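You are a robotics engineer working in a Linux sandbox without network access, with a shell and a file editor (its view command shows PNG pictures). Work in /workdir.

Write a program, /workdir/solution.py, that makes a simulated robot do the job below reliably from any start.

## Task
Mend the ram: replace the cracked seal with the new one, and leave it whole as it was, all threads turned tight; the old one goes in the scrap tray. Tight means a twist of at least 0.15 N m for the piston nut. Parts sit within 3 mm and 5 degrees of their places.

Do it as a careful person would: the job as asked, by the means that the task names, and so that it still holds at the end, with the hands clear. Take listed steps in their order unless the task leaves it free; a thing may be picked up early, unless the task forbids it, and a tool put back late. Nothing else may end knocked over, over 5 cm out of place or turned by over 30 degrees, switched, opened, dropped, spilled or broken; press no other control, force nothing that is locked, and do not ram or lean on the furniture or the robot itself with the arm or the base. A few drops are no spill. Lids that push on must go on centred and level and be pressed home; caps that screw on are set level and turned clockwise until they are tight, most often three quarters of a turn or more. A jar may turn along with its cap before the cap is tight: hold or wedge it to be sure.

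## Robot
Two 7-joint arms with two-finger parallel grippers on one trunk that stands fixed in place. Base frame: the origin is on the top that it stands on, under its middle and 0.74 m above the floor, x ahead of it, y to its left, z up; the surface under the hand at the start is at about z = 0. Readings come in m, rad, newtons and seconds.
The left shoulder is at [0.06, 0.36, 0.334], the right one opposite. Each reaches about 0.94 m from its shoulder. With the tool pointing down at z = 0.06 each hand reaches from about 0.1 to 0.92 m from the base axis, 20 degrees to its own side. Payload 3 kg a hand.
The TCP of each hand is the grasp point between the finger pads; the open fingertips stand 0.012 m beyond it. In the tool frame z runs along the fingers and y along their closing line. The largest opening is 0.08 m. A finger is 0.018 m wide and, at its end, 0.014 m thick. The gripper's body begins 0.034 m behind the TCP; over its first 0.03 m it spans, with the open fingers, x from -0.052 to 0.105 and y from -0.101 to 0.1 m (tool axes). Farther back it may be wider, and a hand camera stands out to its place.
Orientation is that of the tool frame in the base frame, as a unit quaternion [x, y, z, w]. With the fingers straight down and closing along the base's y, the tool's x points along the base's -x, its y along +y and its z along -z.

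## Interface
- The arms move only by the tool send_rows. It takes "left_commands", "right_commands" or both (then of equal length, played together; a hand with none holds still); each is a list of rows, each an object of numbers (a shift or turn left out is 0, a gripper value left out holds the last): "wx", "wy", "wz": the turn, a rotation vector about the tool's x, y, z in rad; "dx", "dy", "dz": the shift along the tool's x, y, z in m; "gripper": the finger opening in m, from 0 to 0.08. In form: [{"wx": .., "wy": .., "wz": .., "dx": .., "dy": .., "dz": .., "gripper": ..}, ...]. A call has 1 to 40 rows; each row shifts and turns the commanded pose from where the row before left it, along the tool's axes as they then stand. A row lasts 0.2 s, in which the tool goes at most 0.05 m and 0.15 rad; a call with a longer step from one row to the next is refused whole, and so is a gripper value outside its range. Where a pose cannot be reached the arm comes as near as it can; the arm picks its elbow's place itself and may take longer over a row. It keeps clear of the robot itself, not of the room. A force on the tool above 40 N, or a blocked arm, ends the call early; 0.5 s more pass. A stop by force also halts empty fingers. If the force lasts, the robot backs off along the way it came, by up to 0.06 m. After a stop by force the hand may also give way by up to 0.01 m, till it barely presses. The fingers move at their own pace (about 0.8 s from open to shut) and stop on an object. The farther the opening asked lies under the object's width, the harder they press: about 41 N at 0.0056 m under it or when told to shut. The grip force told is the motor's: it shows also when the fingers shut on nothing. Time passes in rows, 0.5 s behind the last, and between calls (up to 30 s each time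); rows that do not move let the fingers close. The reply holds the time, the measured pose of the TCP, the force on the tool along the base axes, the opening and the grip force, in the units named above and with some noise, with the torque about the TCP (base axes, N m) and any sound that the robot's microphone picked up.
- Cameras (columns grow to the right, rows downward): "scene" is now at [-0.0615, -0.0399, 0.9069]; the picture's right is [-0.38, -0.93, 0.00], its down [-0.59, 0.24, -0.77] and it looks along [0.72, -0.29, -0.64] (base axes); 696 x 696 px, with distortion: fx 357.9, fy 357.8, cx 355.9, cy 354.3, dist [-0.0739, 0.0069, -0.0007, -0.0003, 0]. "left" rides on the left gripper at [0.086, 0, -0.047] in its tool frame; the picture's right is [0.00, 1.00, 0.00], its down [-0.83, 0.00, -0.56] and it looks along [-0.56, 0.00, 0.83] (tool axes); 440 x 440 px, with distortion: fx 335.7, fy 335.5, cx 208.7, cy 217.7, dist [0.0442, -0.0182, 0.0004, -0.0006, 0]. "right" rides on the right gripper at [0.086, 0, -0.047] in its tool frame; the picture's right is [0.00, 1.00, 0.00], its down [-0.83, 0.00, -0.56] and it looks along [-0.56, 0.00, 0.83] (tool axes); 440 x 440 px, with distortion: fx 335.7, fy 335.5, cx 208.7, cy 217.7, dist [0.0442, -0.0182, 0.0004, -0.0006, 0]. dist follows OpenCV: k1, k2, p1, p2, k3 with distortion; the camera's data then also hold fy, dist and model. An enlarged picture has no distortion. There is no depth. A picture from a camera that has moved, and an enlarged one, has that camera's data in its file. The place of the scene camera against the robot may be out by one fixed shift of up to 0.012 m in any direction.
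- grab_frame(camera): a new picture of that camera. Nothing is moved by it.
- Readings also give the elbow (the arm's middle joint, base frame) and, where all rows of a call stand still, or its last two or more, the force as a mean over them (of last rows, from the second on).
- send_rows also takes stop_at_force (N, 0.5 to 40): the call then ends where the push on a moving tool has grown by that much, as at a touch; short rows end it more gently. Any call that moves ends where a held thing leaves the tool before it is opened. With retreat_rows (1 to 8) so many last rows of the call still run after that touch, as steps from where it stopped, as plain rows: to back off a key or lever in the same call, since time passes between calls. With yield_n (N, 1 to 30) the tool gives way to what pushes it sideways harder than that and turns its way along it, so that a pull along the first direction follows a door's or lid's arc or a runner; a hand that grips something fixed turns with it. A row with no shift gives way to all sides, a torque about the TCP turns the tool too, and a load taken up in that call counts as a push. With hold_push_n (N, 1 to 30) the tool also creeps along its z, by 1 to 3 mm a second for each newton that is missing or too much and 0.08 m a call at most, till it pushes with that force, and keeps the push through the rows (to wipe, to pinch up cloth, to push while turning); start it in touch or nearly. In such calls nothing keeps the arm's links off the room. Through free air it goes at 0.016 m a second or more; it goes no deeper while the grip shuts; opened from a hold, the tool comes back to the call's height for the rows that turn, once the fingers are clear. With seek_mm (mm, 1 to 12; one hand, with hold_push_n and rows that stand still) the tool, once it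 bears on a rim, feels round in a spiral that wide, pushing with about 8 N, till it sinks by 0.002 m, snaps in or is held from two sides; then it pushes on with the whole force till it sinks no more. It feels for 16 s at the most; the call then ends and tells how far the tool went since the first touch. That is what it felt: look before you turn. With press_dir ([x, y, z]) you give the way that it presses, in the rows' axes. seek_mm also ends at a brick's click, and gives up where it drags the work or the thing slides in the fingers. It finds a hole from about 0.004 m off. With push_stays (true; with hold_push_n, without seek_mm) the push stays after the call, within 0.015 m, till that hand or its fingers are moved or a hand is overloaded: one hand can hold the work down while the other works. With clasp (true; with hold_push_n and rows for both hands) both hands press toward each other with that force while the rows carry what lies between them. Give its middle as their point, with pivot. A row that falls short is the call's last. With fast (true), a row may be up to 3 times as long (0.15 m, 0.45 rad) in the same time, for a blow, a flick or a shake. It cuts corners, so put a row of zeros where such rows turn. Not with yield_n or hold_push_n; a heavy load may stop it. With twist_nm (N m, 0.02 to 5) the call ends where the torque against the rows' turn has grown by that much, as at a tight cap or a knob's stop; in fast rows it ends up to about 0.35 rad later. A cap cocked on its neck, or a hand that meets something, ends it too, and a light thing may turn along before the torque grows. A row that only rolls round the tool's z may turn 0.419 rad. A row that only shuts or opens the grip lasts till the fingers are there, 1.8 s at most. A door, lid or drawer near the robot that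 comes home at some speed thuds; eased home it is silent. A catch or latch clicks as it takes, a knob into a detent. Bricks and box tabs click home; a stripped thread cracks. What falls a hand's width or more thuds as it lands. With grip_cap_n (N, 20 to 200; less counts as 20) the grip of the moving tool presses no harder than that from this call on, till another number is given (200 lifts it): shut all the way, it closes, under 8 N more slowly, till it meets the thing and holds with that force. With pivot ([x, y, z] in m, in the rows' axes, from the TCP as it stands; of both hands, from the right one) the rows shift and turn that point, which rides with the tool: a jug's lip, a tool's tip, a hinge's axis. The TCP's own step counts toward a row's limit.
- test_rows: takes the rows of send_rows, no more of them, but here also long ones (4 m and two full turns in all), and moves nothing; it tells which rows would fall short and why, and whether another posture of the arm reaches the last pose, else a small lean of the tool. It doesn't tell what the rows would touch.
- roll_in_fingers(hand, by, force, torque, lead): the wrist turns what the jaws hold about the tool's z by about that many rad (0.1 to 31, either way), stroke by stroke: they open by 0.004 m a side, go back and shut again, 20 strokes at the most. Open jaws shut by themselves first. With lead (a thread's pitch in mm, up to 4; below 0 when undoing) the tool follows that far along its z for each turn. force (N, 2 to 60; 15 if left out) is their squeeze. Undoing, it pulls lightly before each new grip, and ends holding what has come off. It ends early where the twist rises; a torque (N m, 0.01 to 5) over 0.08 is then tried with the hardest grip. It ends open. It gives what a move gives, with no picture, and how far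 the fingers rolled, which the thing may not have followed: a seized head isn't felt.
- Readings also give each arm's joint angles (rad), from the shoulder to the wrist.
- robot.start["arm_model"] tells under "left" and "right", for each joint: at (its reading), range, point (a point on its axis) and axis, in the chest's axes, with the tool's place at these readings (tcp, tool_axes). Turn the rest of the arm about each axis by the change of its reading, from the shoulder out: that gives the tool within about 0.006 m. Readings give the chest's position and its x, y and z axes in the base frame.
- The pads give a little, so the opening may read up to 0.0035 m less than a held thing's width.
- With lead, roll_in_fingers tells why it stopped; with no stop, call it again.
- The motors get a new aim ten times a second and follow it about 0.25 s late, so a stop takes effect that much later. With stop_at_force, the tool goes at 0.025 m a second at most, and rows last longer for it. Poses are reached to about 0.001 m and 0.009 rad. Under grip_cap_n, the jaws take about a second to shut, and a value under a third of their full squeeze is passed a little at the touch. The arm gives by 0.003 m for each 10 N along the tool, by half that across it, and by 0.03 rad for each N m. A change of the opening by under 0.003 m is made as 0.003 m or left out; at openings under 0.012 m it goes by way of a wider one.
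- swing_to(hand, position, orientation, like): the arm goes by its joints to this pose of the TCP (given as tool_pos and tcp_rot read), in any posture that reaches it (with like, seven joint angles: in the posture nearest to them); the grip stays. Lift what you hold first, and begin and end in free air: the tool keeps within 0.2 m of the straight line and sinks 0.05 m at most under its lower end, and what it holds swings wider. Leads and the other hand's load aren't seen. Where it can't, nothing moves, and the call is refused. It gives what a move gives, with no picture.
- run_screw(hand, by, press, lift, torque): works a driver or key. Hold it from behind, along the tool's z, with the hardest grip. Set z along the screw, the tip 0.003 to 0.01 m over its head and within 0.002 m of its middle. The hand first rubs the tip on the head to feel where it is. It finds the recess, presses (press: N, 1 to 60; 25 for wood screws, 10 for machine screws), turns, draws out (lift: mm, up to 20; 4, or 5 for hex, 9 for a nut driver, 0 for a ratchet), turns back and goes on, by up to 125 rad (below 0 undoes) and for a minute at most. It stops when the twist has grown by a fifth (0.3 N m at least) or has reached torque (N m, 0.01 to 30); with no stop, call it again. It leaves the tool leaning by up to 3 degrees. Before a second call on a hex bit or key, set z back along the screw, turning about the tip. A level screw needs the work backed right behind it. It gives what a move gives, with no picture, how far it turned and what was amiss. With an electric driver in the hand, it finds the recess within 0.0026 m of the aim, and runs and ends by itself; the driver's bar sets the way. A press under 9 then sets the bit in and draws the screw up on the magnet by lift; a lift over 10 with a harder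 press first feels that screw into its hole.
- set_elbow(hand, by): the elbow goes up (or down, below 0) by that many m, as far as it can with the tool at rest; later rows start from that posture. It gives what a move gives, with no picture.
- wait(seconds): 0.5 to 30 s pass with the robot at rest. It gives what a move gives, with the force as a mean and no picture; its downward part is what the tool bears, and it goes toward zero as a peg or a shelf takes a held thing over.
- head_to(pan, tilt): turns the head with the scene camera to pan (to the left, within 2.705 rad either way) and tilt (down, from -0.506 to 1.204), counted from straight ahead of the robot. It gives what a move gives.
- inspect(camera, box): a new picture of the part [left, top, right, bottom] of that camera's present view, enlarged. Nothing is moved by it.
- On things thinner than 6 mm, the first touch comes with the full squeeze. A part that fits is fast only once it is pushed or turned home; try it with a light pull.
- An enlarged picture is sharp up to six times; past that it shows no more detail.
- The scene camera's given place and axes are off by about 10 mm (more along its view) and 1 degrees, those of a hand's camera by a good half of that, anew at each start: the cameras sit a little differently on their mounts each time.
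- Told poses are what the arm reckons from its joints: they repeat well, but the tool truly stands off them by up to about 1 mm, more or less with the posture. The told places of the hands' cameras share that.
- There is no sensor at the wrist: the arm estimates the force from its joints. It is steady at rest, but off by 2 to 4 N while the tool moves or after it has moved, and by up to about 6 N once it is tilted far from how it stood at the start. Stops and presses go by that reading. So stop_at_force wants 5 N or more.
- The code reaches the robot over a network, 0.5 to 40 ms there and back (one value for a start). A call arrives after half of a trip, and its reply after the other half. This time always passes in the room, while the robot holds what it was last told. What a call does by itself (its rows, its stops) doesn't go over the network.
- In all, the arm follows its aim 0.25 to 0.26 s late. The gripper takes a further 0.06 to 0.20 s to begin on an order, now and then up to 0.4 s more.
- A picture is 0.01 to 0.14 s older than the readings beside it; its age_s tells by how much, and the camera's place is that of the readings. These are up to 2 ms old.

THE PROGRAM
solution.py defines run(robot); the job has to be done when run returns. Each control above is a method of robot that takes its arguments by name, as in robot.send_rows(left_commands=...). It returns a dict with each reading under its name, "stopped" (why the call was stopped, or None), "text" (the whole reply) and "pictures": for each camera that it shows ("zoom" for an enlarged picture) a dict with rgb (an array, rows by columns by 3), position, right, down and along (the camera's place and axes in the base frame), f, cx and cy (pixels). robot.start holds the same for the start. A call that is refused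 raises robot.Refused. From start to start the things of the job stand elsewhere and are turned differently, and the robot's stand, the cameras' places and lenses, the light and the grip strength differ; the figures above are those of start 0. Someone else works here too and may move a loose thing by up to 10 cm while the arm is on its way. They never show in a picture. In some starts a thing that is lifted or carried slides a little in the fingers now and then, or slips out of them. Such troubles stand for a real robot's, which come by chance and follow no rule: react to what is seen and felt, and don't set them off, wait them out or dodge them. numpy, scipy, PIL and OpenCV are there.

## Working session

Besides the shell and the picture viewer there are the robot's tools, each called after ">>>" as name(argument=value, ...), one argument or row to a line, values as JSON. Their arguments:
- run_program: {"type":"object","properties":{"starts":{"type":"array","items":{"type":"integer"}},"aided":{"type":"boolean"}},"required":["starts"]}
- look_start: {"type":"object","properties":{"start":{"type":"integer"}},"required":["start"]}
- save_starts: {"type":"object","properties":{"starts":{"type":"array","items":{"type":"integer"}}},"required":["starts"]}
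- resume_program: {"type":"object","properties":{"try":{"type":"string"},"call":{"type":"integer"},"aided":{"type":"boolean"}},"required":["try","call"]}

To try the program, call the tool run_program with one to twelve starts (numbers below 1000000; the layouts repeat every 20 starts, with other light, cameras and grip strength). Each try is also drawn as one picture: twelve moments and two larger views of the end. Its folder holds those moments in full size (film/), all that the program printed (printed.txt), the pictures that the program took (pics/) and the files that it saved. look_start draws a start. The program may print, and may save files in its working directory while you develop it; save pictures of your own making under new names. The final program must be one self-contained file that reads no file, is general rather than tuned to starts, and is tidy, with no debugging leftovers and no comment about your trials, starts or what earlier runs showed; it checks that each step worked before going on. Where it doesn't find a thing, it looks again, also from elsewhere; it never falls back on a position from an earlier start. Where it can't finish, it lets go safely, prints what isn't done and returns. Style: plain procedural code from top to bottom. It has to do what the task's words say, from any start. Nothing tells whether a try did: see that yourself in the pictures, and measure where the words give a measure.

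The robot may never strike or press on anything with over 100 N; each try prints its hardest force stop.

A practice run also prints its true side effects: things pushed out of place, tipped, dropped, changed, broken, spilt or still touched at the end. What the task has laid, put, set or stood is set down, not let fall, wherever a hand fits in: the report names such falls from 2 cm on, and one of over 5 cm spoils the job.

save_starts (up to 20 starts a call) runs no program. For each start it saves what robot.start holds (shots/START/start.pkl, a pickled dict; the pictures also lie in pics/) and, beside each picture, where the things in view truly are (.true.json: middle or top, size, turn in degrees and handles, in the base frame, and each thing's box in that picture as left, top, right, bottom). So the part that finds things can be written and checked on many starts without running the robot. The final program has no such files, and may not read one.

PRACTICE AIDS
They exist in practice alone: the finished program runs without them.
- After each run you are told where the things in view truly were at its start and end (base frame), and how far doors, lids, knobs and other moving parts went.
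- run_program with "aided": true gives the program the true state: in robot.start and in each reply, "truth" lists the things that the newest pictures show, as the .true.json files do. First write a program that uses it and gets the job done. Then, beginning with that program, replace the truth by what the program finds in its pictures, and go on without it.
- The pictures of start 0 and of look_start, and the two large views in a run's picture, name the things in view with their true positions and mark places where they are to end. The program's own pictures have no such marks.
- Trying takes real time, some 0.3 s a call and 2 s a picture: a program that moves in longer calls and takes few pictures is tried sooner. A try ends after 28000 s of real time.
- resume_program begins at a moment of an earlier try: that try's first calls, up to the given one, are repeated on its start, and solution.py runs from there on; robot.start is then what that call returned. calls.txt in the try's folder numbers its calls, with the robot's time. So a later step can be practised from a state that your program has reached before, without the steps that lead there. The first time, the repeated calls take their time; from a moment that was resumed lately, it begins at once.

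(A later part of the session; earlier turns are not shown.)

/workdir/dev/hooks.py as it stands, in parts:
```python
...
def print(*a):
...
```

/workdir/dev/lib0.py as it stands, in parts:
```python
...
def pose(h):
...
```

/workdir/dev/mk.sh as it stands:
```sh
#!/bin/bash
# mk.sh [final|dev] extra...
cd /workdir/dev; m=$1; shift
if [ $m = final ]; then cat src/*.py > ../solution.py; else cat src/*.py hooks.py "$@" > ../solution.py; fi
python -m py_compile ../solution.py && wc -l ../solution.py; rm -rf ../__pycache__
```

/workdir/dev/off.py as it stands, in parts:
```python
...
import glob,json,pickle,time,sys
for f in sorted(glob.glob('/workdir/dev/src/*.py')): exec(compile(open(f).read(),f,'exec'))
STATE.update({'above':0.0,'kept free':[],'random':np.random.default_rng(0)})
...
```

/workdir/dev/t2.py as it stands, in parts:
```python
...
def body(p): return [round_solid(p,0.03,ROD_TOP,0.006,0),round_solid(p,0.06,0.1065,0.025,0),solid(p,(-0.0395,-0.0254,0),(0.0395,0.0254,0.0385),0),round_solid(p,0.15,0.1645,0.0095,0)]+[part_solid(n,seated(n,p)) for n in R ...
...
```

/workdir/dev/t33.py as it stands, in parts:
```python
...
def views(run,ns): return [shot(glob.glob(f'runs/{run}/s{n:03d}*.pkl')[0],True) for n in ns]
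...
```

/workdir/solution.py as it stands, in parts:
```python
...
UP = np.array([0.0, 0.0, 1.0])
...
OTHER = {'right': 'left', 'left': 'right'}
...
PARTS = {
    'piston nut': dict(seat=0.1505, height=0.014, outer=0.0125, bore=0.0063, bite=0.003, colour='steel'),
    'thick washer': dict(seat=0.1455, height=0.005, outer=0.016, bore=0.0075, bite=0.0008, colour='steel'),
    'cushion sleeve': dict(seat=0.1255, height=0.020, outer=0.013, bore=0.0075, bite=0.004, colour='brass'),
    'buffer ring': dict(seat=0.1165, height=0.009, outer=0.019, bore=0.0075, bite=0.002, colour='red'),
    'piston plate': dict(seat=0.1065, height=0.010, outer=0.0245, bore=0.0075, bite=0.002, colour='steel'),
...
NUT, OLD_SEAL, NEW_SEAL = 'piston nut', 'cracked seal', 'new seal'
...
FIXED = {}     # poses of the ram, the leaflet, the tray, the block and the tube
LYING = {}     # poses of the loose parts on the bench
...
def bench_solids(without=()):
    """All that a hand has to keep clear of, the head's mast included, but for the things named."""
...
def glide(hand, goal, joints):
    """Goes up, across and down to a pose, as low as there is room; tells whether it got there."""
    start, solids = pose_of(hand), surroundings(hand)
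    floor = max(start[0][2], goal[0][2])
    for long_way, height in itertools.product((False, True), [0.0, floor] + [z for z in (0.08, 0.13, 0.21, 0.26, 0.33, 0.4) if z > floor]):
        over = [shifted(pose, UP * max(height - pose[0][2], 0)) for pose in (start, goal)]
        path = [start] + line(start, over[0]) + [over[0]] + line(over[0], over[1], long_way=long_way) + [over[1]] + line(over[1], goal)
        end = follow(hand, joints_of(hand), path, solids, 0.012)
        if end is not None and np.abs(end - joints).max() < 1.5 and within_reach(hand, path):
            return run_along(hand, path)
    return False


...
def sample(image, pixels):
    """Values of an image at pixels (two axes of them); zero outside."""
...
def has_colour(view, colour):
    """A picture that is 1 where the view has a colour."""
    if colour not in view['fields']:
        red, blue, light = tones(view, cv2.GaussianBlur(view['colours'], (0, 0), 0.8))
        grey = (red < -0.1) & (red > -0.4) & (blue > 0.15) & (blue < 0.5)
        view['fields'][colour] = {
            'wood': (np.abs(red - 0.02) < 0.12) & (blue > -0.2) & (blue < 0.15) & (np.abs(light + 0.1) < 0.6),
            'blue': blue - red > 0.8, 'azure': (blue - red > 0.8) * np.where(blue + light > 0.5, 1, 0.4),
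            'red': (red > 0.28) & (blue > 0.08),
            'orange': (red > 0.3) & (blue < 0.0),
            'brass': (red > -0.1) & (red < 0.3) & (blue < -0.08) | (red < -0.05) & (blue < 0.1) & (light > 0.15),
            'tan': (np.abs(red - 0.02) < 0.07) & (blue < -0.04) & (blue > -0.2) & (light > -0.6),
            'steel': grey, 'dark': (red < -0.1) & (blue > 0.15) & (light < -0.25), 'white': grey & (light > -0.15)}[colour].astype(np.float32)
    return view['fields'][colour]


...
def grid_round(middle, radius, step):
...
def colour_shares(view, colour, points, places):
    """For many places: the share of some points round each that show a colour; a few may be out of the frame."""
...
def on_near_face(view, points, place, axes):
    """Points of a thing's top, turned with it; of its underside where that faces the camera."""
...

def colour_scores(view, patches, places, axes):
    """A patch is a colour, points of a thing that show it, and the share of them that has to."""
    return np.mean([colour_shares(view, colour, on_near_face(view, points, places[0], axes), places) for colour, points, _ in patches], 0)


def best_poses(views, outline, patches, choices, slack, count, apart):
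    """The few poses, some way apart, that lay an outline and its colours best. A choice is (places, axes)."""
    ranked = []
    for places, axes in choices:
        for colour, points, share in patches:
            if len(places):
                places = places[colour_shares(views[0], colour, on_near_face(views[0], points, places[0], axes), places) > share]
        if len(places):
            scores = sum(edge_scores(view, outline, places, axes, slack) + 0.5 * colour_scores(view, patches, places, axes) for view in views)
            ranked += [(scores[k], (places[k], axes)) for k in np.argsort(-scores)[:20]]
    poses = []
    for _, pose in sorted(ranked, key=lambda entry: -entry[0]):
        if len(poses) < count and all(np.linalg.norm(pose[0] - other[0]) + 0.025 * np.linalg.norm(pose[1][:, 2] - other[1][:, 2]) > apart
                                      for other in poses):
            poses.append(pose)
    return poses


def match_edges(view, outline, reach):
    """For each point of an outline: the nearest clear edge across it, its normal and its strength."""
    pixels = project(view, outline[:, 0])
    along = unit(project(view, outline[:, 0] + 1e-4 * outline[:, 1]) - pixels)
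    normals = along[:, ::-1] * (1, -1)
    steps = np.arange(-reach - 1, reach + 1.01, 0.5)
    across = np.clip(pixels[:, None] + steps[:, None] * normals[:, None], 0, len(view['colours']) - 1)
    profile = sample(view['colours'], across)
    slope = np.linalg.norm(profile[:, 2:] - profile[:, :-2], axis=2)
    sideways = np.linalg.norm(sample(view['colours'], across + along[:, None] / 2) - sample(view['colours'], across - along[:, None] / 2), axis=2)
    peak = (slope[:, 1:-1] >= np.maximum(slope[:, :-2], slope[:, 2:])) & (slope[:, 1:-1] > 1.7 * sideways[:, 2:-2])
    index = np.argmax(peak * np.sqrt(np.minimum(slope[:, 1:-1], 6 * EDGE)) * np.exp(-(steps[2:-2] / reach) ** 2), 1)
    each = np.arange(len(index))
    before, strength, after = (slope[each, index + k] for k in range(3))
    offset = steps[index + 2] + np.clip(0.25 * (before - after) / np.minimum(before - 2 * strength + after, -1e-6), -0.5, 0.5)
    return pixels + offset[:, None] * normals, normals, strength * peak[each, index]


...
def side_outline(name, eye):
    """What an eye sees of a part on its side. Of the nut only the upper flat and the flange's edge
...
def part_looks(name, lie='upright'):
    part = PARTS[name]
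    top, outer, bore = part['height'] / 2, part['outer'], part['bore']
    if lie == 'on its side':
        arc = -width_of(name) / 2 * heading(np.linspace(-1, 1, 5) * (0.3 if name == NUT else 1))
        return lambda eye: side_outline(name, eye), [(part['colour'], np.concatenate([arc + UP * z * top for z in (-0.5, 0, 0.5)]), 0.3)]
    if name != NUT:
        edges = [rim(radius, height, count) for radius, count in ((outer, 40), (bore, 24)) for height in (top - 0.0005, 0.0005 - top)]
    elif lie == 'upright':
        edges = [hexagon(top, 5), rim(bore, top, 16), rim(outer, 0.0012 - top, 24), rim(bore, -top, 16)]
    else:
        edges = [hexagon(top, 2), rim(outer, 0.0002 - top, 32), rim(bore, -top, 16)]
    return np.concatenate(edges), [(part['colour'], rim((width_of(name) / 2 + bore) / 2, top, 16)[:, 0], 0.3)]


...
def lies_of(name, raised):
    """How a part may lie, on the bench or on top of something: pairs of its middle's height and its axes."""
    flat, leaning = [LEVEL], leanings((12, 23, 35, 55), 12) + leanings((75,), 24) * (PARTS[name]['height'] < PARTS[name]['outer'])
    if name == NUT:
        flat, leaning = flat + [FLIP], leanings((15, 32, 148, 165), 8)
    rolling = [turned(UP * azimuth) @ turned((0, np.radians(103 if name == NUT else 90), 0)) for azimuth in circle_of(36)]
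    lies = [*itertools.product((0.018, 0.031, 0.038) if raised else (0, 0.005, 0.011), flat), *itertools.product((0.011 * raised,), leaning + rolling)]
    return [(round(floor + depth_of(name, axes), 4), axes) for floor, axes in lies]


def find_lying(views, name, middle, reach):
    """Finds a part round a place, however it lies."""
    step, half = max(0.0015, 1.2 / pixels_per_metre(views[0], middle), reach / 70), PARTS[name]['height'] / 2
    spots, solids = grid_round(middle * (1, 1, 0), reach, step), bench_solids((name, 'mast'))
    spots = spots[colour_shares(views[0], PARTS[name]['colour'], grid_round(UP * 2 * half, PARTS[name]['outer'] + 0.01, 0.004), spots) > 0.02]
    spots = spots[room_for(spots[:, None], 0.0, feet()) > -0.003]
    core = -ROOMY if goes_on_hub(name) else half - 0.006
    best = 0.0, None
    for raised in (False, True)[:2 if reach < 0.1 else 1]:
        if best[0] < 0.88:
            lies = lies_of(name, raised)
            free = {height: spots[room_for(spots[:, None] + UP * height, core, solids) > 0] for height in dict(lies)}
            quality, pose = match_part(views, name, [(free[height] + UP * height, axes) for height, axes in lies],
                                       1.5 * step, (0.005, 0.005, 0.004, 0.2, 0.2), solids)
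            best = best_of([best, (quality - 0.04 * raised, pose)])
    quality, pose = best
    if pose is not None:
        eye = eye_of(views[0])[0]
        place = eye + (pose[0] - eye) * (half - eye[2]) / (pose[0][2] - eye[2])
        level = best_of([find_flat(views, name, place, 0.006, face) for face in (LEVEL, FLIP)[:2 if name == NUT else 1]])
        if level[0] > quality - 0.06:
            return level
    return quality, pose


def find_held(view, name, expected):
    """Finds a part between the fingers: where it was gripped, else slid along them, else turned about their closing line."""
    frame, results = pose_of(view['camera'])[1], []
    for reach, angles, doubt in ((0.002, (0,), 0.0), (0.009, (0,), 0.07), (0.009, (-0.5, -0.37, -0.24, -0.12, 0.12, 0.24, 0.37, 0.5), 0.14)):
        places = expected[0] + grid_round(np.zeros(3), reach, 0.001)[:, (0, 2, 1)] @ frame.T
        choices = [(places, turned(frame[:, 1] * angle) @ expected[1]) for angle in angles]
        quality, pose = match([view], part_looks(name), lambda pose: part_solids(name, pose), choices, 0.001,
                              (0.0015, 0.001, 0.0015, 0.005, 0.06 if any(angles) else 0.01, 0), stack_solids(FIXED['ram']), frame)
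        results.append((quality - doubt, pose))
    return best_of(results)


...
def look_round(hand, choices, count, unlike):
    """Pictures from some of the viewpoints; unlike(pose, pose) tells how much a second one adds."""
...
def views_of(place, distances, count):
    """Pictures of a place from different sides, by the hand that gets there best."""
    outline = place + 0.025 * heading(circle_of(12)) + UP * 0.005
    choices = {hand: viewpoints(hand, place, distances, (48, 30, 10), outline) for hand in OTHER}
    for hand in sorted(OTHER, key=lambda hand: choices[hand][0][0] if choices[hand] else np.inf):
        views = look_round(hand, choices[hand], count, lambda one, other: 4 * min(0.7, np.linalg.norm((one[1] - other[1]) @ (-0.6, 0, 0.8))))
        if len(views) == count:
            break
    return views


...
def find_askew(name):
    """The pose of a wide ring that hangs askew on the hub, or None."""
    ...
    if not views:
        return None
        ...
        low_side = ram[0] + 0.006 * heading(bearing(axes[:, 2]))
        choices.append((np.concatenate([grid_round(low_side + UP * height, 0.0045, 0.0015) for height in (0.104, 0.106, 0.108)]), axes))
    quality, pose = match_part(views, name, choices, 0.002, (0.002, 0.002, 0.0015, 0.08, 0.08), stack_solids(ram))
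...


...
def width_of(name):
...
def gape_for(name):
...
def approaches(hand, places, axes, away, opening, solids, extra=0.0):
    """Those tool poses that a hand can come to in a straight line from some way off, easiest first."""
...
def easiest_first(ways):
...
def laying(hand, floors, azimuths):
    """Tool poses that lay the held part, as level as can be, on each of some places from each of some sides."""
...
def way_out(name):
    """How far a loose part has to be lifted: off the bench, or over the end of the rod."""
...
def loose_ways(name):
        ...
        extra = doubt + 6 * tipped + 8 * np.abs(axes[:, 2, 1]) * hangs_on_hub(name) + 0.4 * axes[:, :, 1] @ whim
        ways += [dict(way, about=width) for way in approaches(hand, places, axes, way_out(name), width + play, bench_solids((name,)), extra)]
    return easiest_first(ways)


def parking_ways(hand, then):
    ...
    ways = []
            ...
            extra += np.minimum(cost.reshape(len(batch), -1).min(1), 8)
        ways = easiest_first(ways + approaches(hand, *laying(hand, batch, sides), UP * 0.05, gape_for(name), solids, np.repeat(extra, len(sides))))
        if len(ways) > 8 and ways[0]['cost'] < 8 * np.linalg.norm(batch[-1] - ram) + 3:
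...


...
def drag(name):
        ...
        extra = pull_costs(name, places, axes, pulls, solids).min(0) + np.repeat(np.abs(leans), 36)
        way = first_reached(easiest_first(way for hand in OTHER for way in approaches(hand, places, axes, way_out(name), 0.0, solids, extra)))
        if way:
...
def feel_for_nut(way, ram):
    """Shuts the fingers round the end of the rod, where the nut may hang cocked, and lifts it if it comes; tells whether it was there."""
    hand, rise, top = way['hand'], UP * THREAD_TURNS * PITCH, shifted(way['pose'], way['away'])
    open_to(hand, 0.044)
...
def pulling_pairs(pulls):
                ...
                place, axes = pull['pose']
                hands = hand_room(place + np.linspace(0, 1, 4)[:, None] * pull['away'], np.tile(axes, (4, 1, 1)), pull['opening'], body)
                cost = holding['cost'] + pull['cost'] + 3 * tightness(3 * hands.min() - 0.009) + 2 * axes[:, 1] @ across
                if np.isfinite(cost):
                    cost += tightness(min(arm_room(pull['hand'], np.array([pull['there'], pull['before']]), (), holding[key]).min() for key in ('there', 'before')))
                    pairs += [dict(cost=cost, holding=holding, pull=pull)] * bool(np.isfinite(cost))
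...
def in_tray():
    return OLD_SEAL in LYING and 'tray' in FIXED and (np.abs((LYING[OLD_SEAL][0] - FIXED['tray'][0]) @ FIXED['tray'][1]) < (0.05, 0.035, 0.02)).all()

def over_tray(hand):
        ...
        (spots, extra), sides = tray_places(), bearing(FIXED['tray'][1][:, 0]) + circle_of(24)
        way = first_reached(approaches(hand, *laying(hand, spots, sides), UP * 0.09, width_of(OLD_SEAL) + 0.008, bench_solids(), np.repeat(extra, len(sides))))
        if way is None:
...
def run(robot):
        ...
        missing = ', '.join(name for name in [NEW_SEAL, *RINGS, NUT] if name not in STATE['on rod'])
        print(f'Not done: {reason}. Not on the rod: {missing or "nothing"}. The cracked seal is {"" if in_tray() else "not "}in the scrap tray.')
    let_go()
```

```bash
cd /workdir && cp solution.py /tmp/before_wrap.py && python - <<'E'
import glob
L=open('/workdir/solution.py').read().split('\n')
for i,l in enumerate(L):
    if 130<len(l)<=135: print(i+1,len(l),l)
files={p:open(p).read() for p in glob.glob('dev/src/*.py')}
def brk(before, after):
    """break the line between two pieces, aligning with the innermost open bracket"""
    old=before+' '+after
    hits=[p for p,s in files.items() if old in s]
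    assert len(hits)==1 and files[hits[0]].count(old)==1,(old,hits)
    s=files[hits[0]]; k=s.index(old)+len(before); start=s.rfind('\n',0,k)+1
    head=s[start:k]; stack=[]; q=None
    for j,c in enumerate(head):
        if q: q=None if c==q else q
        elif c in '\'"': q=c
        elif c in '([{': stack.append(j)
        elif c in ')]}' and stack: stack.pop()
    ind=stack[-1]+1 if stack else len(head)-len(head.lstrip())
    files[hits[0]]=s[:k]+'\n'+' '*ind+s[k+1:]
brk("itertools.product((False, True),","[0.0, floor]")
brk("(light < -0.25),","'white': grey")
brk("on_near_face(view, points, places[0], axes), places)","for colour, points, _ in patches], 0)")
brk("colour_scores(view, patches, places, axes)","for view in views)")
brk("across + along[:, None] / 2)","- sample(view")
brk("(0, 0.005, 0.011), flat),","*itertools.product((0.011")
brk("colour_shares(views[0], PARTS[name]['colour'],","grid_round(UP * 2 * half")
brk("(0.009, (0,), 0.07),","(0.009, (-0.5")
brk("look_round(hand, choices[hand], count,","lambda one, other: 4")
brk("[dict(way, about=width)","for way in approaches")
brk("*laying(hand, batch, sides), UP * 0.05, gape_for(name), solids,","np.repeat(extra")
brk("easiest_first(way for hand in OTHER","for way in approaches(hand, places, axes, way_out(name), 0.0")
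brk("(), holding[key]).min()","for key in ('there', 'before')")
brk("UP * 0.09, width_of(OLD_SEAL) + 0.008,","bench_solids(), np.repeat")
brk("np.linspace(0, 1, 4)[:, None] * pull['away'],","np.tile(axes, (4, 1, 1))")
brk("grid_round(low_side + UP * height, 0.0045, 0.0015)","for height in (0.104")
def sub(old,new):
    hits=[p for p,s in files.items() if old in s]; assert len(hits)==1,old
    files[hits[0]]=files[hits[0]].replace(old,new)
sub("""    return OLD_SEAL in LYING and 'tray' in FIXED and (np.abs((LYING[OLD_SEAL][0] - FIXED['tray'][0]) @ FIXED['tray'][1]) < (0.05, 0.035, 0.02)).all()""",
"""    return (OLD_SEAL in LYING and 'tray' in FIXED
            and (np.abs((LYING[OLD_SEAL][0] - FIXED['tray'][0]) @ FIXED['tray'][1]) < (0.05, 0.035, 0.02)).all())""")
sub("""{missing or "nothing"}. The cracked seal is""","""{missing or "nothing"}. '
              f'The cracked seal is""")
sub("""        return lambda eye: side_outline(name, eye), [(part['colour'], np.concatenate([arc + UP * z * top for z in (-0.5, 0, 0.5)]), 0.3)]""",
"""        return (lambda eye: side_outline(name, eye),
                [(part['colour'], np.concatenate([arc + UP * z * top for z in (-0.5, 0, 0.5)]), 0.3)])""")
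sub("""        if len(poses) < count and all(np.linalg.norm(pose[0] - other[0]) + 0.025 * np.linalg.norm(pose[1][:, 2] - other[1][:, 2]) > apart
                                      for other in poses):""",
"""        if len(poses) < count and all(np.linalg.norm(pose[0] - other[0])
                                      + 0.025 * np.linalg.norm(pose[1][:, 2] - other[1][:, 2]) > apart for other in poses):""")
sub("""where the nut may hang cocked, and lifts it if it comes; tells whether it was there.""","""where the nut may hang cocked, and lifts it if it comes;
    tells whether it was there.""")
for p,s in files.items(): open(p,'w').write(s)
E
dev/mk.sh final; python - <<'E'
import ast
def tree(p):
    t=ast.parse(open(p).read())
    for n in ast.walk(t):
        if isinstance(n,(ast.FunctionDef,ast.Module,ast.ClassDef)) and ast.get_docstring(n): n.body[0].value.value=''
    return ast.dump(t)
print('same', tree('/tmp/before_wrap.py')==tree('/workdir/solution.py'), max(map(len,open('/workdir/solution.py').read().split('\n'))))
E
diff /tmp/before_wrap.py solution.py | grep '^>'
```

```text
175 135     return [solid(pose, low, high, 0.0) for low, high in boxes] + [solid(camera, (-0.013, -0.013, -0.025), (0.013, 0.013, 0.001), 0.0)]
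316 132         change = relief + (effect @ np.linalg.solve(effect.transpose(0, 2, 1) @ effect + 2e-4 * np.eye(6), rest[..., None]))[..., 0]
509 133     return None if rooms.min() < min(room, rooms[0] - 0.001, max(rooms[-1] - 0.001, 0)) else arm_follows(hand, joints, poses, solids)
518 135         path = [start] + line(start, over[0]) + [over[0]] + line(over[0], over[1], long_way=long_way) + [over[1]] + line(over[1], goal)
883 134         return np.concatenate([((project(views[k], placed(outlines[k][seen], pose_with(change, k))[:, 0]) - targets) * normals).sum(1)
989 135         best = best_of([best, sight(view if name == 'leaflet' else close_up(pose[0] + UP * 0.04, 0.15, view), name, pose, 0.02, 0.12)])
1034 132         flat = polygon([(-NUT_FLATS / 2, y, z) for y, z in ((0.0056, top), (-0.0056, top), (-0.0056, -0.005), (0.0056, -0.005))], 7)
1048 134         edges = [rim(radius, height, count) for radius, count in ((outer, 40), (bore, 24)) for height in (top - 0.0005, 0.0005 - top)]
1076 134     return [facing(heading(azimuth) * np.sin(tilt) + UP * np.cos(tilt)) for tilt in np.radians(tilts) for azimuth in circle_of(count)]
1228 133         views += look_round(hand, choices[len(views):], count, lambda one, other: 1.5 * np.linalg.norm(turn_of(one[1].T @ other[1])))
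1299 133     change = np.linalg.norm(cv2.GaussianBlur(view['colours'] - STATE.setdefault('first view', view['colours']), (0, 0), 1.5), axis=2)
1546 135         kinds += [(places + side * (outer + bore) / 2 * axes[:, :, 1], axes, outer - bore, 0.014, 1.0 + 4 * hangs) for side in (1, -1)]
1704 132         costs = {hand: sum(([way['cost'] for way in rod_ways(name, hand)] + [20.0] * 3)[2] for name in names[:2]) for hand in OTHER}
1800 134     grip = way['pose'][0] + UP * rise, turned(UP * wrapped(bearing(nut[1][:, 0]) - bearing(ram[1][:, 0]), np.pi / 3)) @ way['pose'][1]
1963 132     """Sets the cracked seal down in the tray; where it has fallen in, it is taken up and set down properly if a hand gets at it."""
2157 ../solution.py
same True 135
>     for long_way, height in itertools.product((False, True),
>                                               [0.0, floor] + [z for z in (0.08, 0.13, 0.21, 0.26, 0.33, 0.4) if z > floor]):
>             'steel': grey, 'dark': (red < -0.1) & (blue > 0.15) & (light < -0.25),
>             'white': grey & (light > -0.15)}[colour].astype(np.float32)
>     return np.mean([colour_shares(view, colour, on_near_face(view, points, places[0], axes), places)
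>                     for colour, points, _ in patches], 0)
>             scores = sum(edge_scores(view, outline, places, axes, slack) + 0.5 * colour_scores(view, patches, places, axes)
>                          for view in views)
>         if len(poses) < count and all(np.linalg.norm(pose[0] - other[0])
>                                       + 0.025 * np.linalg.norm(pose[1][:, 2] - other[1][:, 2]) > apart for other in poses):
>     sideways = np.linalg.norm(sample(view['colours'], across + along[:, None] / 2)
>                               - sample(view['colours'], across - along[:, None] / 2), axis=2)
>         return (lambda eye: side_outline(name, eye),
>                 [(part['colour'], np.concatenate([arc + UP * z * top for z in (-0.5, 0, 0.5)]), 0.3)])
>     lies = [*itertools.product((0.018, 0.031, 0.038) if raised else (0, 0.005, 0.011), flat),
>             *itertools.product((0.011 * raised,), leaning + rolling)]
>     spots = spots[colour_shares(views[0], PARTS[name]['colour'],
>                                 grid_round(UP * 2 * half, PARTS[name]['outer'] + 0.01, 0.004), spots) > 0.02]
>     for reach, angles, doubt in ((0.002, (0,), 0.0), (0.009, (0,), 0.07),
>                                  (0.009, (-0.5, -0.37, -0.24, -0.12, 0.12, 0.24, 0.37, 0.5), 0.14)):
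>         views = look_round(hand, choices[hand], count,
>                            lambda one, other: 4 * min(0.7, np.linalg.norm((one[1] - other[1]) @ (-0.6, 0, 0.8))))
>         choices.append((np.concatenate([grid_round(low_side + UP * height, 0.0045, 0.0015)
>                                         for height in (0.104, 0.106, 0.108)]), axes))
>         ways += [dict(way, about=width)
>                  for way in approaches(hand, places, axes, way_out(name), width + play, bench_solids((name,)), extra)]
>         ways = easiest_first(ways + approaches(hand, *laying(hand, batch, sides), UP * 0.05, gape_for(name), solids,
>                                                np.repeat(extra, len(sides))))
>         way = first_reached(easiest_first(way for hand in OTHER
>                                           for way in approaches(hand, places, axes, way_out(name), 0.0, solids, extra)))
>     """Shuts the fingers round the end of the rod, where the nut may hang cocked, and lifts it if it comes;
>     tells whether it was there."""
>                 hands = hand_room(place + np.linspace(0, 1, 4)[:, None] * pull['away'],
>                                   np.tile(axes, (4, 1, 1)), pull['opening'], body)
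>                     cost += tightness(min(arm_room(pull['hand'], np.array([pull['there'], pull['before']]), (), holding[key]).min()
>                                           for key in ('there', 'before')))
>     return (OLD_SEAL in LYING and 'tray' in FIXED
>             and (np.abs((LYING[OLD_SEAL][0] - FIXED['tray'][0]) @ FIXED['tray'][1]) < (0.05, 0.035, 0.02)).all())
>         way = first_reached(approaches(hand, *laying(hand, spots, sides), UP * 0.09, width_of(OLD_SEAL) + 0.008,
>                                        bench_solids(), np.repeat(extra, len(sides))))
>         print(f'Not done: {reason}. Not on the rod: {missing or "nothing"}. '
>               f'The cracked seal is {"" if in_tray() else "not "}in the scrap tray.')
```

>>> run_program(
  starts=[7300,15321,40362,88443,120504,233645,351766,467887,590908,612029,745150,899271],
  aided=false,
)

```text
start 7300: the program ran to its end; ended at 1130 s after 555 calls; force stops 0; side effects: none; picture: runs/035_start7300/film.png
truly, at the start (base frame, m): piston body middle [0.55, -0.06, 0.083], turned 0.0 degrees; guide ring middle [0.55, -0.06, 0.072], turned 0.0 degrees; backing ring middle [0.55, -0.06, 0.079], turned 0.0 degrees; new seal middle [0.52, -0.183, 0.005], turned -76.0 degrees; backing ring middle [0.55, -0.06, 0.095], turned 0.0 degrees; guide ring middle [0.55, -0.06, 0.102], turned 0.0 degrees; piston plate middle [0.55, -0.06, 0.112], turned 0.0 degrees; buffer ring middle [0.55, -0.06, 0.121], turned 0.0 degrees; cushion sleeve middle [0.55, -0.06, 0.135], turned 0.0 degrees; thick washer middle [0.55, -0.06, 0.148], turned 0.0 degrees; piston nut middle [0.55, -0.06, 0.157], turned 0.0 degrees; cracked seal middle [0.55, -0.06, 0.087], turned 0.0 degrees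; ram scrap top [0.828, -0.108, 0.004], turned 26.0 degrees; leaflet middle [0.569, 0.271, 0.133], turned 18.0 degrees
truly, at the end (base frame, m): piston body middle [0.55, -0.06, 0.083], turned 0.0 degrees; guide ring middle [0.55, -0.06, 0.072], turned 0.0 degrees; backing ring middle [0.55, -0.061, 0.079], turned 0.0 degrees; new seal middle [0.55, -0.061, 0.087], turned -46.0 degrees; backing ring middle [0.55, -0.061, 0.095], turned 1.0 degrees; guide ring middle [0.55, -0.061, 0.102], turned 14.0 degrees; piston plate middle [0.55, -0.061, 0.111], turned 13.0 degrees; buffer ring middle [0.55, -0.06, 0.121], turned -31.0 degrees; cushion sleeve middle [0.55, -0.061, 0.135], turned 29.0 degrees; thick washer middle [0.55, -0.06, 0.148], turned 43.0 degrees; piston nut middle [0.55, -0.06, 0.157], turned -18.0 degrees; cracked seal middle [0.829, -0.11, 0.009], turned 95.0 degrees; ram scrap top [0.828, -0.108, 0.004], turned 26.0 degrees
The ram is whole again, with the new seal; the cracked one lies in the scrap tray.

start 15321: the program ran to its end; ended at 1211 s after 605 calls; force stops 1, the hardest at 44 N; side effects: none; picture: runs/035_start15321/film.png
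truly, at the start (base frame, m): new seal middle [0.349, -0.018, 0.013], turned 162.0 degrees; guide ring middle [0.29, -0.2, 0.102], turned -90.0 degrees; piston plate middle [0.29, -0.2, 0.112], turned -90.0 degrees; buffer ring middle [0.29, -0.2, 0.121], turned -90.0 degrees; thick washer middle [0.29, -0.2, 0.148], turned -90.0 degrees; piston nut middle [0.29, -0.2, 0.157], turned -90.0 degrees; cracked seal middle [0.29, -0.2, 0.087], turned -90.0 degrees; ram scrap top [0.345, -0.538, 0.004], turned -103.0 degrees; leaflet middle [0.605, -0.112, 0.133], turned -81.0 degrees; scrap tray middle [0.345, -0.538, 0.016], turned -103.0 degrees
truly, at the end (base frame, m): piston body middle [0.29, -0.2, 0.083], turned -91.0 degrees; guide ring middle [0.29, -0.2, 0.072], turned -91.0 degrees; backing ring middle [0.291, -0.2, 0.079], turned -91.0 degrees; new seal middle [0.291, -0.2, 0.087], turned -87.0 degrees; backing ring middle [0.291, -0.2, 0.095], turned -94.0 degrees; guide ring middle [0.29, -0.2, 0.102], turned -45.0 degrees; piston plate middle [0.29, -0.2, 0.111], turned -90.0 degrees; buffer ring middle [0.29, -0.2, 0.121], turned -166.0 degrees; cushion sleeve middle [0.29, -0.2, 0.135], turned -46.0 degrees; thick washer middle [0.29, -0.2, 0.148], turned -32.0 degrees; piston nut middle [0.29, -0.2, 0.157], turned -114.0 degrees; cracked seal middle [0.356, -0.542, 0.009], turned -25.0 degrees; ram scrap top [0.345, -0.538, 0.004], turned -103.0 degrees
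The ram is whole again, with the new seal; the cracked one lies in the scrap tray.

start 40362: the program ran to its end; ended at 1151 s after 569 calls; force stops 0; side effects: none; picture: runs/035_start40362/film.png
truly, at the start (base frame, m): new seal middle [0.294, 0.126, 0.005], turned 64.0 degrees; guide ring middle [0.29, 0.0, 0.102], turned -90.0 degrees; piston plate middle [0.29, 0.0, 0.112], turned -90.0 degrees; buffer ring middle [0.29, 0.0, 0.121], turned -90.0 degrees; thick washer middle [0.29, 0.0, 0.148], turned -90.0 degrees; piston nut middle [0.29, 0.0, 0.157], turned -90.0 degrees; cracked seal middle [0.29, 0.0, 0.087], turned -90.0 degrees; ram scrap top [0.282, -0.245, 0.004], turned -78.0 degrees; leaflet middle [0.615, 0.119, 0.133], turned -88.0 degrees; ram tube middle [0.66, -0.44, 0.049], turned 0.0 degrees; scrap tray middle [0.282, -0.245, 0.016], turned -78.0 degrees
truly, at the end (base frame, m): piston body middle [0.29, 0.0, 0.083], turned -91.0 degrees; guide ring middle [0.291, 0.0, 0.072], turned -91.0 degrees; backing ring middle [0.29, 0.0, 0.079], turned -91.0 degrees; new seal middle [0.291, 0.0, 0.087], turned 14.0 degrees; backing ring middle [0.291, 0.001, 0.095], turned -79.0 degrees; guide ring middle [0.29, 0.0, 0.102], turned -33.0 degrees; piston plate middle [0.29, 0.0, 0.111], turned -61.0 degrees; buffer ring middle [0.29, 0.0, 0.121], turned -106.0 degrees; cushion sleeve middle [0.29, 0.0, 0.135], turned -46.0 degrees; thick washer middle [0.29, 0.0, 0.148], turned -76.0 degrees; piston nut middle [0.29, 0.0, 0.157], turned -108.0 degrees; cracked seal middle [0.281, -0.246, 0.009], turned -85.0 degrees; ram scrap top [0.282, -0.245, 0.004], turned -78.0 degrees; piston middle [0.21, -1.04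, 0.036], turned -90.0 degrees; piston middle [0.21, -1.08, 0.036], turned -90.0 degrees; piston middle [0.25, -1.06, 0.036], turned -90.0 degrees
The ram is whole again, with the new seal; the cracked one lies in the scrap tray.

start 88443: the program ran to its end; ended at 1183 s after 589 calls; force stops 0; side effects: none; picture: runs/035_start88443/film.png
truly, at the start (base frame, m): new seal middle [0.259, 0.074, 0.013], turned 70.0 degrees; guide ring middle [0.29, -0.2, 0.102], turned -90.0 degrees; piston plate middle [0.29, -0.2, 0.112], turned -90.0 degrees; buffer ring middle [0.29, -0.2, 0.121], turned -90.0 degrees; thick washer middle [0.29, -0.2, 0.148], turned -90.0 degrees; piston nut middle [0.29, -0.2, 0.157], turned -90.0 degrees; cracked seal middle [0.29, -0.2, 0.087], turned -90.0 degrees; ram scrap top [0.274, -0.544, 0.004], turned -85.0 degrees; leaflet middle [0.546, -0.072, 0.133], turned -83.0 degrees
truly, at the end (base frame, m): piston body middle [0.29, -0.2, 0.083], turned -91.0 degrees; guide ring middle [0.289, -0.2, 0.072], turned -90.0 degrees; backing ring middle [0.289, -0.2, 0.079], turned -90.0 degrees; new seal middle [0.29, -0.2, 0.087], turned 99.0 degrees; backing ring middle [0.29, -0.2, 0.095], turned 15.0 degrees; guide ring middle [0.29, -0.2, 0.102], turned -46.0 degrees; piston plate middle [0.29, -0.2, 0.111], turned -76.0 degrees; buffer ring middle [0.29, -0.2, 0.121], turned -61.0 degrees; cushion sleeve middle [0.29, -0.2, 0.135], turned 103.0 degrees; thick washer middle [0.29, -0.2, 0.148], turned -93.0 degrees; piston nut middle [0.29, -0.2, 0.157], turned -115.0 degrees; cracked seal middle [0.285, -0.544, 0.009], turned 5.0 degrees; ram scrap top [0.274, -0.544, 0.004], turned -85.0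 degrees
The ram is whole again, with the new seal; the cracked one lies in the scrap tray.

start 120504: the program ran to its end; ended at 2171 s after 1043 calls; force stops 4, the hardest at 44 N; side effects: none; picture: runs/035_start120504/film.png
truly, at the start (base frame, m): piston body middle [0.276, -0.219, 0.083], turned -45.0 degrees; guide ring middle [0.276, -0.219, 0.072], turned -45.0 degrees; new seal middle [0.054, -0.139, 0.016], turned -122.0 degrees; backing ring middle [0.276, -0.219, 0.095], turned -45.0 degrees; guide ring middle [0.276, -0.219, 0.102], turned -45.0 degrees; piston plate middle [0.276, -0.219, 0.112], turned -45.0 degrees; buffer ring middle [0.276, -0.219, 0.121], turned -45.0 degrees; cushion sleeve middle [0.276, -0.219, 0.135], turned -45.0 degrees; thick washer middle [0.276, -0.219, 0.148], turned -45.0 degrees; piston nut middle [0.276, -0.219, 0.157], turned -45.0 degrees; cracked seal middle [0.276, -0.219, 0.087], turned -45.0 degrees; ram scrap top [0.392, -0.535, 0.004], turned -48.0 degrees; leaflet middle [0.428, -0.026, 0.133], turned -58.0 degrees; scrap tray middle [0.392, -0.535, 0.016], turned -48.0 degrees
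truly, at the end (base frame, m): piston body middle [0.249, -0.452, 0.023], turned 178.0 degrees; guide ring middle [0.249, -0.453, 0.012], turned 173.0 degrees; backing ring middle [0.249, -0.452, 0.019], turned -178.0 degrees; new seal middle [0.275, -0.218, 0.043], turned -101.0 degrees; backing ring middle [0.35, 0.25, 0.003], turned 45.0 degrees; guide ring middle [0.251, 0.25, 0.004], turned 15.0 degrees; piston plate middle [0.125, 0.2, 0.005], turned -166.0 degrees; buffer ring middle [0.126, 0.025, 0.005], turned 15.0 degrees; cushion sleeve middle [0.33, -0.387, 0.01], turned -18.0 degrees; thick washer middle [0.451, -0.424, 0.003], turned 60.0 degrees; piston nut middle [0.374, -0.353, 0.007], turned 0.0 degrees; cracked seal middle [0.392, -0.537, 0.009], turned 7.0 degrees; ram scrap top [0.392, -0.535, 0.004], turned -48.0 degrees
Not done: the new seal could not be picked up. Not on the rod: new seal, thick washer, cushion sleeve, buffer ring, piston plate, guide ring, backing ring, piston nut. The cracked seal is in the scrap tray.

start 233645: the program ran to its end; ended at 1275 s after 639 calls; force stops 0; side effects: none; picture: runs/035_start233645/film.png
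truly, at the start (base frame, m): piston body middle [0.29, -0.2, 0.083], turned -90.0 degrees; guide ring middle [0.29, -0.2, 0.072], turned -90.0 degrees; backing ring middle [0.29, -0.2, 0.079], turned -90.0 degrees; new seal middle [0.354, -0.066, 0.005], turned -140.0 degrees; backing ring middle [0.29, -0.2, 0.095], turned -90.0 degrees; guide ring middle [0.29, -0.2, 0.102], turned -90.0 degrees; piston plate middle [0.29, -0.2, 0.112], turned -90.0 degrees; buffer ring middle [0.29, -0.2, 0.121], turned -90.0 degrees; cushion sleeve middle [0.29, -0.2, 0.135], turned -90.0 degrees; thick washer middle [0.29, -0.2, 0.148], turned -90.0 degrees; piston nut middle [0.29, -0.2, 0.157], turned -90.0 degrees; cracked seal middle [0.29, -0.2, 0.087], turned -90.0 degrees; ram scrap top [0.407, -0.482, 0.004], turned -66.0 degrees; leaflet middle [0.59, -0.112, 0.133], turned -85.0 degrees
truly, at the end (base frame, m): piston body middle [0.29, -0.2, 0.083], turned -90.0 degrees; guide ring middle [0.29, -0.2, 0.072], turned -90.0 degrees; backing ring middle [0.29, -0.2, 0.079], turned -90.0 degrees; new seal middle [0.29, -0.2, 0.087], turned -170.0 degrees; backing ring middle [0.29, -0.2, 0.095], turned 107.0 degrees; guide ring middle [0.29, -0.2, 0.102], turned 29.0 degrees; piston plate middle [0.29, -0.2, 0.111], turned -120.0 degrees; buffer ring middle [0.29, -0.2, 0.121], turned -60.0 degrees; cushion sleeve middle [0.29, -0.2, 0.135], turned 134.0 degrees; thick washer middle [0.29, -0.2, 0.148], turned -91.0 degrees; piston nut middle [0.29, -0.2, 0.157], turned -107.0 degrees; cracked seal middle [0.407, -0.48, 0.009], turned 55.0 degrees; ram scrap top [0.407, -0.482, 0.004], turned -66.0 degrees
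The ram is whole again, with the new seal; the cracked one lies in the scrap tray.

start 351766: the program ran to its end; ended at 1133 s after 553 calls; force stops 0; side effects: none; picture: runs/035_start351766/film.png
truly, at the start (base frame, m): piston body middle [0.55, -0.06, 0.083], turned 0.0 degrees; guide ring middle [0.55, -0.06, 0.072], turned 0.0 degrees; backing ring middle [0.55, -0.06, 0.079], turned 0.0 degrees; new seal middle [0.609, -0.008, 0.015], turned -148.0 degrees; backing ring middle [0.55, -0.06, 0.095], turned 0.0 degrees; guide ring middle [0.55, -0.06, 0.102], turned 0.0 degrees; piston plate middle [0.55, -0.06, 0.112], turned 0.0 degrees; buffer ring middle [0.55, -0.06, 0.121], turned 0.0 degrees; cushion sleeve middle [0.55, -0.06, 0.135], turned 0.0 degrees; thick washer middle [0.55, -0.06, 0.148], turned 0.0 degrees; piston nut middle [0.55, -0.06, 0.157], turned 0.0 degrees; cracked seal middle [0.55, -0.06, 0.087], turned 0.0 degrees; ram scrap top [0.794, -0.205, 0.004], turned -20.0 degrees; leaflet middle [0.562, 0.226, 0.133], turned -18.0 degrees; seal block middle [0.389, -0.22, 0.008], turned -30.0 degrees
truly, at the end (base frame, m): piston body middle [0.55, -0.06, 0.083], turned -2.0 degrees; guide ring middle [0.55, -0.06, 0.072], turned -3.0 degrees; backing ring middle [0.55, -0.06, 0.079], turned -3.0 degrees; new seal middle [0.55, -0.06, 0.087], turned 171.0 degrees; backing ring middle [0.551, -0.06, 0.095], turned -2.0 degrees; guide ring middle [0.551, -0.06, 0.102], turned 65.0 degrees; piston plate middle [0.55, -0.06, 0.111], turned -16.0 degrees; buffer ring middle [0.55, -0.06, 0.121], turned -16.0 degrees; cushion sleeve middle [0.55, -0.06, 0.135], turned -1.0 degrees; thick washer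 middle [0.55, -0.06, 0.148], turned 11.0 degrees; piston nut middle [0.55, -0.06, 0.157], turned -21.0 degrees; cracked seal middle [0.794, -0.205, 0.009], turned -87.0 degrees; ram scrap top [0.794, -0.205, 0.004], turned -20.0 degrees
The ram is whole again, with the new seal; the cracked one lies in the scrap tray.

start 467887: the program ran to its end; ended at 1177 s after 600 calls; force stops 2, the hardest at 42 N; side effects: none; picture: runs/035_start467887/film.png
truly, at the start (base frame, m): new seal middle [0.172, -0.012, 0.016], turned -97.0 degrees; guide ring middle [0.19, -0.15, 0.102], turned -90.0 degrees; piston plate middle [0.19, -0.15, 0.112], turned -90.0 degrees; buffer ring middle [0.19, -0.15, 0.121], turned -90.0 degrees; thick washer middle [0.19, -0.15, 0.148], turned -90.0 degrees; piston nut middle [0.19, -0.15, 0.157], turned -90.0 degrees; cracked seal middle [0.19, -0.15, 0.087], turned -90.0 degrees; ram scrap top [0.276, -0.37, 0.004], turned -123.0 degrees; leaflet middle [0.546, -0.188, 0.133], turned -99.0 degrees; ram tube middle [0.56, -0.59, 0.049], turned 0.0 degrees; scrap tray middle [0.276, -0.37, 0.016], turned -123.0 degrees
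truly, at the end (base frame, m): piston body middle [0.19, -0.15, 0.083], turned -89.0 degrees; guide ring middle [0.191, -0.15, 0.072], turned -88.0 degrees; backing ring middle [0.191, -0.15, 0.079], turned -88.0 degrees; new seal middle [0.191, -0.151, 0.087], turned -134.0 degrees; backing ring middle [0.191, -0.15, 0.095], turned -102.0 degrees; guide ring middle [0.19, -0.151, 0.102], turned -81.0 degrees; piston plate middle [0.19, -0.15, 0.111], turned -90.0 degrees; buffer ring middle [0.19, -0.15, 0.121], turned -90.0 degrees; cushion sleeve middle [0.19, -0.15, 0.135], turned -31.0 degrees; thick washer middle [0.19, -0.15, 0.148], turned -47.0 degrees; piston nut middle [0.19, -0.15, 0.157], turned -111.0 degrees; cracked seal middle [0.274, -0.373, 0.009], turned 85.0 degrees; ram scrap top [0.276, -0.37, 0.004], turned -123.0 degrees
The ram is whole again, with the new seal; the cracked one lies in the scrap tray.

start 590908: the program ran to its end; ended at 1128 s after 544 calls; force stops 0; side effects: none; picture: runs/035_start590908/film.png
truly, at the start (base frame, m): piston body middle [0.276, -0.219, 0.083], turned -45.0 degrees; guide ring middle [0.276, -0.219, 0.072], turned -45.0 degrees; backing ring middle [0.276, -0.219, 0.079], turned -45.0 degrees; new seal middle [0.298, -0.079, 0.005], turned 129.0 degrees; guide ring middle [0.276, -0.219, 0.102], turned -45.0 degrees; piston plate middle [0.276, -0.219, 0.112], turned -45.0 degrees; buffer ring middle [0.276, -0.219, 0.121], turned -45.0 degrees; cushion sleeve middle [0.276, -0.219, 0.135], turned -45.0 degrees; thick washer middle [0.276, -0.219, 0.148], turned -45.0 degrees; piston nut middle [0.276, -0.219, 0.157], turned -45.0 degrees; cracked seal middle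 [0.276, -0.219, 0.087], turned -45.0 degrees; ram scrap top [0.56, -0.454, 0.004], turned -54.0 degrees; leaflet middle [0.48, 0.045, 0.133], turned -38.0 degrees
truly, at the end (base frame, m): piston body middle [0.276, -0.219, 0.083], turned -45.0 degrees; guide ring middle [0.275, -0.219, 0.072], turned -45.0 degrees; backing ring middle [0.275, -0.219, 0.079], turned -45.0 degrees; new seal middle [0.276, -0.219, 0.087], turned 39.0 degrees; backing ring middle [0.276, -0.218, 0.095], turned -18.0 degrees; guide ring middle [0.276, -0.219, 0.102], turned -46.0 degrees; piston plate middle [0.276, -0.219, 0.111], turned -60.0 degrees; buffer ring middle [0.276, -0.22, 0.121], turned -45.0 degrees; cushion sleeve middle [0.276, -0.219, 0.135], turned -46.0 degrees; thick washer middle [0.276, -0.22, 0.148], turned -48.0 degrees; piston nut middle [0.276, -0.219, 0.157], turned -68.0 degrees; cracked seal middle [0.561, -0.456, 0.009], turned -49.0 degrees; ram scrap top [0.56, -0.454, 0.004], turned -54.0 degrees
The ram is whole again, with the new seal; the cracked one lies in the scrap tray.

start 612029: the program ran to its end; ended at 1349 s after 704 calls; force stops 0; side effects: none; picture: runs/035_start612029/film.png
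truly, at the start (base frame, m): piston body middle [0.29, -0.2, 0.083], turned -90.0 degrees; guide ring middle [0.29, -0.2, 0.072], turned -90.0 degrees; backing ring middle [0.29, -0.2, 0.079], turned -90.0 degrees; new seal middle [0.374, -0.245, 0.005], turned 160.0 degrees; backing ring middle [0.29, -0.2, 0.095], turned -90.0 degrees; guide ring middle [0.29, -0.2, 0.102], turned -90.0 degrees; piston plate middle [0.29, -0.2, 0.112], turned -90.0 degrees; buffer ring middle [0.29, -0.2, 0.121], turned -90.0 degrees; cushion sleeve middle [0.29, -0.2, 0.135], turned -90.0 degrees; thick washer middle [0.29, -0.2, 0.148], turned -90.0 degrees; piston nut middle [0.29, -0.2, 0.157], turned -90.0 degrees; cracked seal middle [0.29, -0.2, 0.087], turned -90.0 degrees; ram scrap top [0.336, -0.392, 0.004], turned -55.0 degrees; leaflet middle [0.554, -0.238, 0.133], turned -91.0 degrees; scrap tray middle [0.336, -0.392, 0.016], turned -55.0 degrees
truly, at the end (base frame, m): piston body middle [0.29, -0.2, 0.083], turned -91.0 degrees; guide ring middle [0.29, -0.2, 0.072], turned -91.0 degrees; backing ring middle [0.29, -0.2, 0.079], turned -91.0 degrees; new seal middle [0.29, -0.2, 0.087], turned 167.0 degrees; backing ring middle [0.29, -0.199, 0.095], turned -170.0 degrees; guide ring middle [0.29, -0.2, 0.102], turned -93.0 degrees; piston plate middle [0.29, -0.2, 0.111], turned -60.0 degrees; buffer ring middle [0.29, -0.2, 0.121], turned -91.0 degrees; cushion sleeve middle [0.29, -0.2, 0.135], turned -91.0 degrees; thick washer middle [0.29, -0.2, 0.148], turned -92.0 degrees; piston nut middle [0.29, -0.2, 0.157], turned 10.0 degrees; cracked seal middle [0.344, -0.385, 0.009], turned -102.0 degrees; ram scrap top [0.336, -0.392, 0.004], turned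 -55.0 degrees
The ram is whole again, with the new seal; the cracked one lies in the scrap tray.

start 745150: the program ran to its end; ended at 1322 s after 652 calls; force stops 0; side effects: none; picture: runs/035_start745150/film.png
truly, at the start (base frame, m): guide ring middle [0.29, -0.2, 0.072], turned -90.0 degrees; new seal middle [0.246, 0.005, 0.014], turned 107.0 degrees; guide ring middle [0.29, -0.2, 0.102], turned -90.0 degrees; piston plate middle [0.29, -0.2, 0.112], turned -90.0 degrees; buffer ring middle [0.29, -0.2, 0.121], turned -90.0 degrees; cushion sleeve middle [0.29, -0.2, 0.135], turned -90.0 degrees; thick washer middle [0.29, -0.2, 0.148], turned -90.0 degrees; piston nut middle [0.29, -0.2, 0.157], turned -90.0 degrees; cracked seal middle [0.29, -0.2, 0.087], turned -90.0 degrees; ram scrap top [0.393, -0.555, 0.004], turned -119.0 degrees; leaflet middle [0.508, -0.026, 0.133], turned -94.0 degrees; scrap tray middle [0.393, -0.555, 0.016], turned -119.0 degrees
truly, at the end (base frame, m): piston body middle [0.29, -0.2, 0.083], turned -92.0 degrees; guide ring middle [0.29, -0.2, 0.072], turned -92.0 degrees; backing ring middle [0.29, -0.2, 0.079], turned -92.0 degrees; new seal middle [0.29, -0.199, 0.087], turned -169.0 degrees; backing ring middle [0.29, -0.199, 0.095], turned -146.0 degrees; guide ring middle [0.29, -0.2, 0.102], turned -100.0 degrees; piston plate middle [0.29, -0.2, 0.111], turned 17.0 degrees; buffer ring middle [0.29, -0.2, 0.121], turned -88.0 degrees; cushion sleeve middle [0.29, -0.2, 0.135], turned -1.0 degrees; thick washer middle [0.29, -0.2, 0.148], turned -92.0 degrees; piston nut middle [0.29, -0.2, 0.157], turned -50.0 degrees; cracked seal middle [0.402, -0.56, 0.009], turned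 105.0 degrees; ram scrap top [0.393, -0.555, 0.004], turned -119.0 degrees
The ram is whole again, with the new seal; the cracked one lies in the scrap tray.

start 899271: the program ran to its end; ended at 1223 s after 604 calls; force stops 0; side effects: none; picture: runs/035_start899271/film.png
truly, at the start (base frame, m): new seal middle [0.131, -0.006, 0.015], turned 128.0 degrees; guide ring middle [0.276, -0.148, 0.102], turned -45.0 degrees; piston plate middle [0.276, -0.148, 0.112], turned -45.0 degrees; buffer ring middle [0.276, -0.148, 0.121], turned -45.0 degrees; thick washer middle [0.276, -0.148, 0.148], turned -45.0 degrees; piston nut middle [0.276, -0.148, 0.157], turned -45.0 degrees; cracked seal middle [0.276, -0.148, 0.087], turned -45.0 degrees; ram scrap top [0.434, -0.341, 0.004], turned -15.0 degrees; leaflet middle [0.433, 0.038, 0.133], turned -26.0 degrees; scrap tray middle [0.434, -0.341, 0.016], turned -15.0 degrees
truly, at the end (base frame, m): piston body middle [0.276, -0.148, 0.083], turned -45.0 degrees; guide ring middle [0.276, -0.148, 0.072], turned -45.0 degrees; backing ring middle [0.276, -0.148, 0.079], turned -45.0 degrees; new seal middle [0.276, -0.148, 0.087], turned 154.0 degrees; backing ring middle [0.276, -0.148, 0.095], turned -78.0 degrees; guide ring middle [0.276, -0.149, 0.102], turned -14.0 degrees; piston plate middle [0.276, -0.148, 0.111], turned 30.0 degrees; buffer ring middle [0.276, -0.148, 0.121], turned 139.0 degrees; cushion sleeve middle [0.276, -0.148, 0.135], turned -61.0 degrees; thick washer middle [0.276, -0.148, 0.148], turned -108.0 degrees; piston nut middle [0.276, -0.148, 0.157], turned -64.0 degrees; cracked seal middle [0.434, -0.342, 0.009], turned 164.0 degrees; ram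 scrap top [0.434, -0.341, 0.004], turned -15.0 degrees
The ram is whole again, with the new seal; the cracked one lies in the scrap tray.
```

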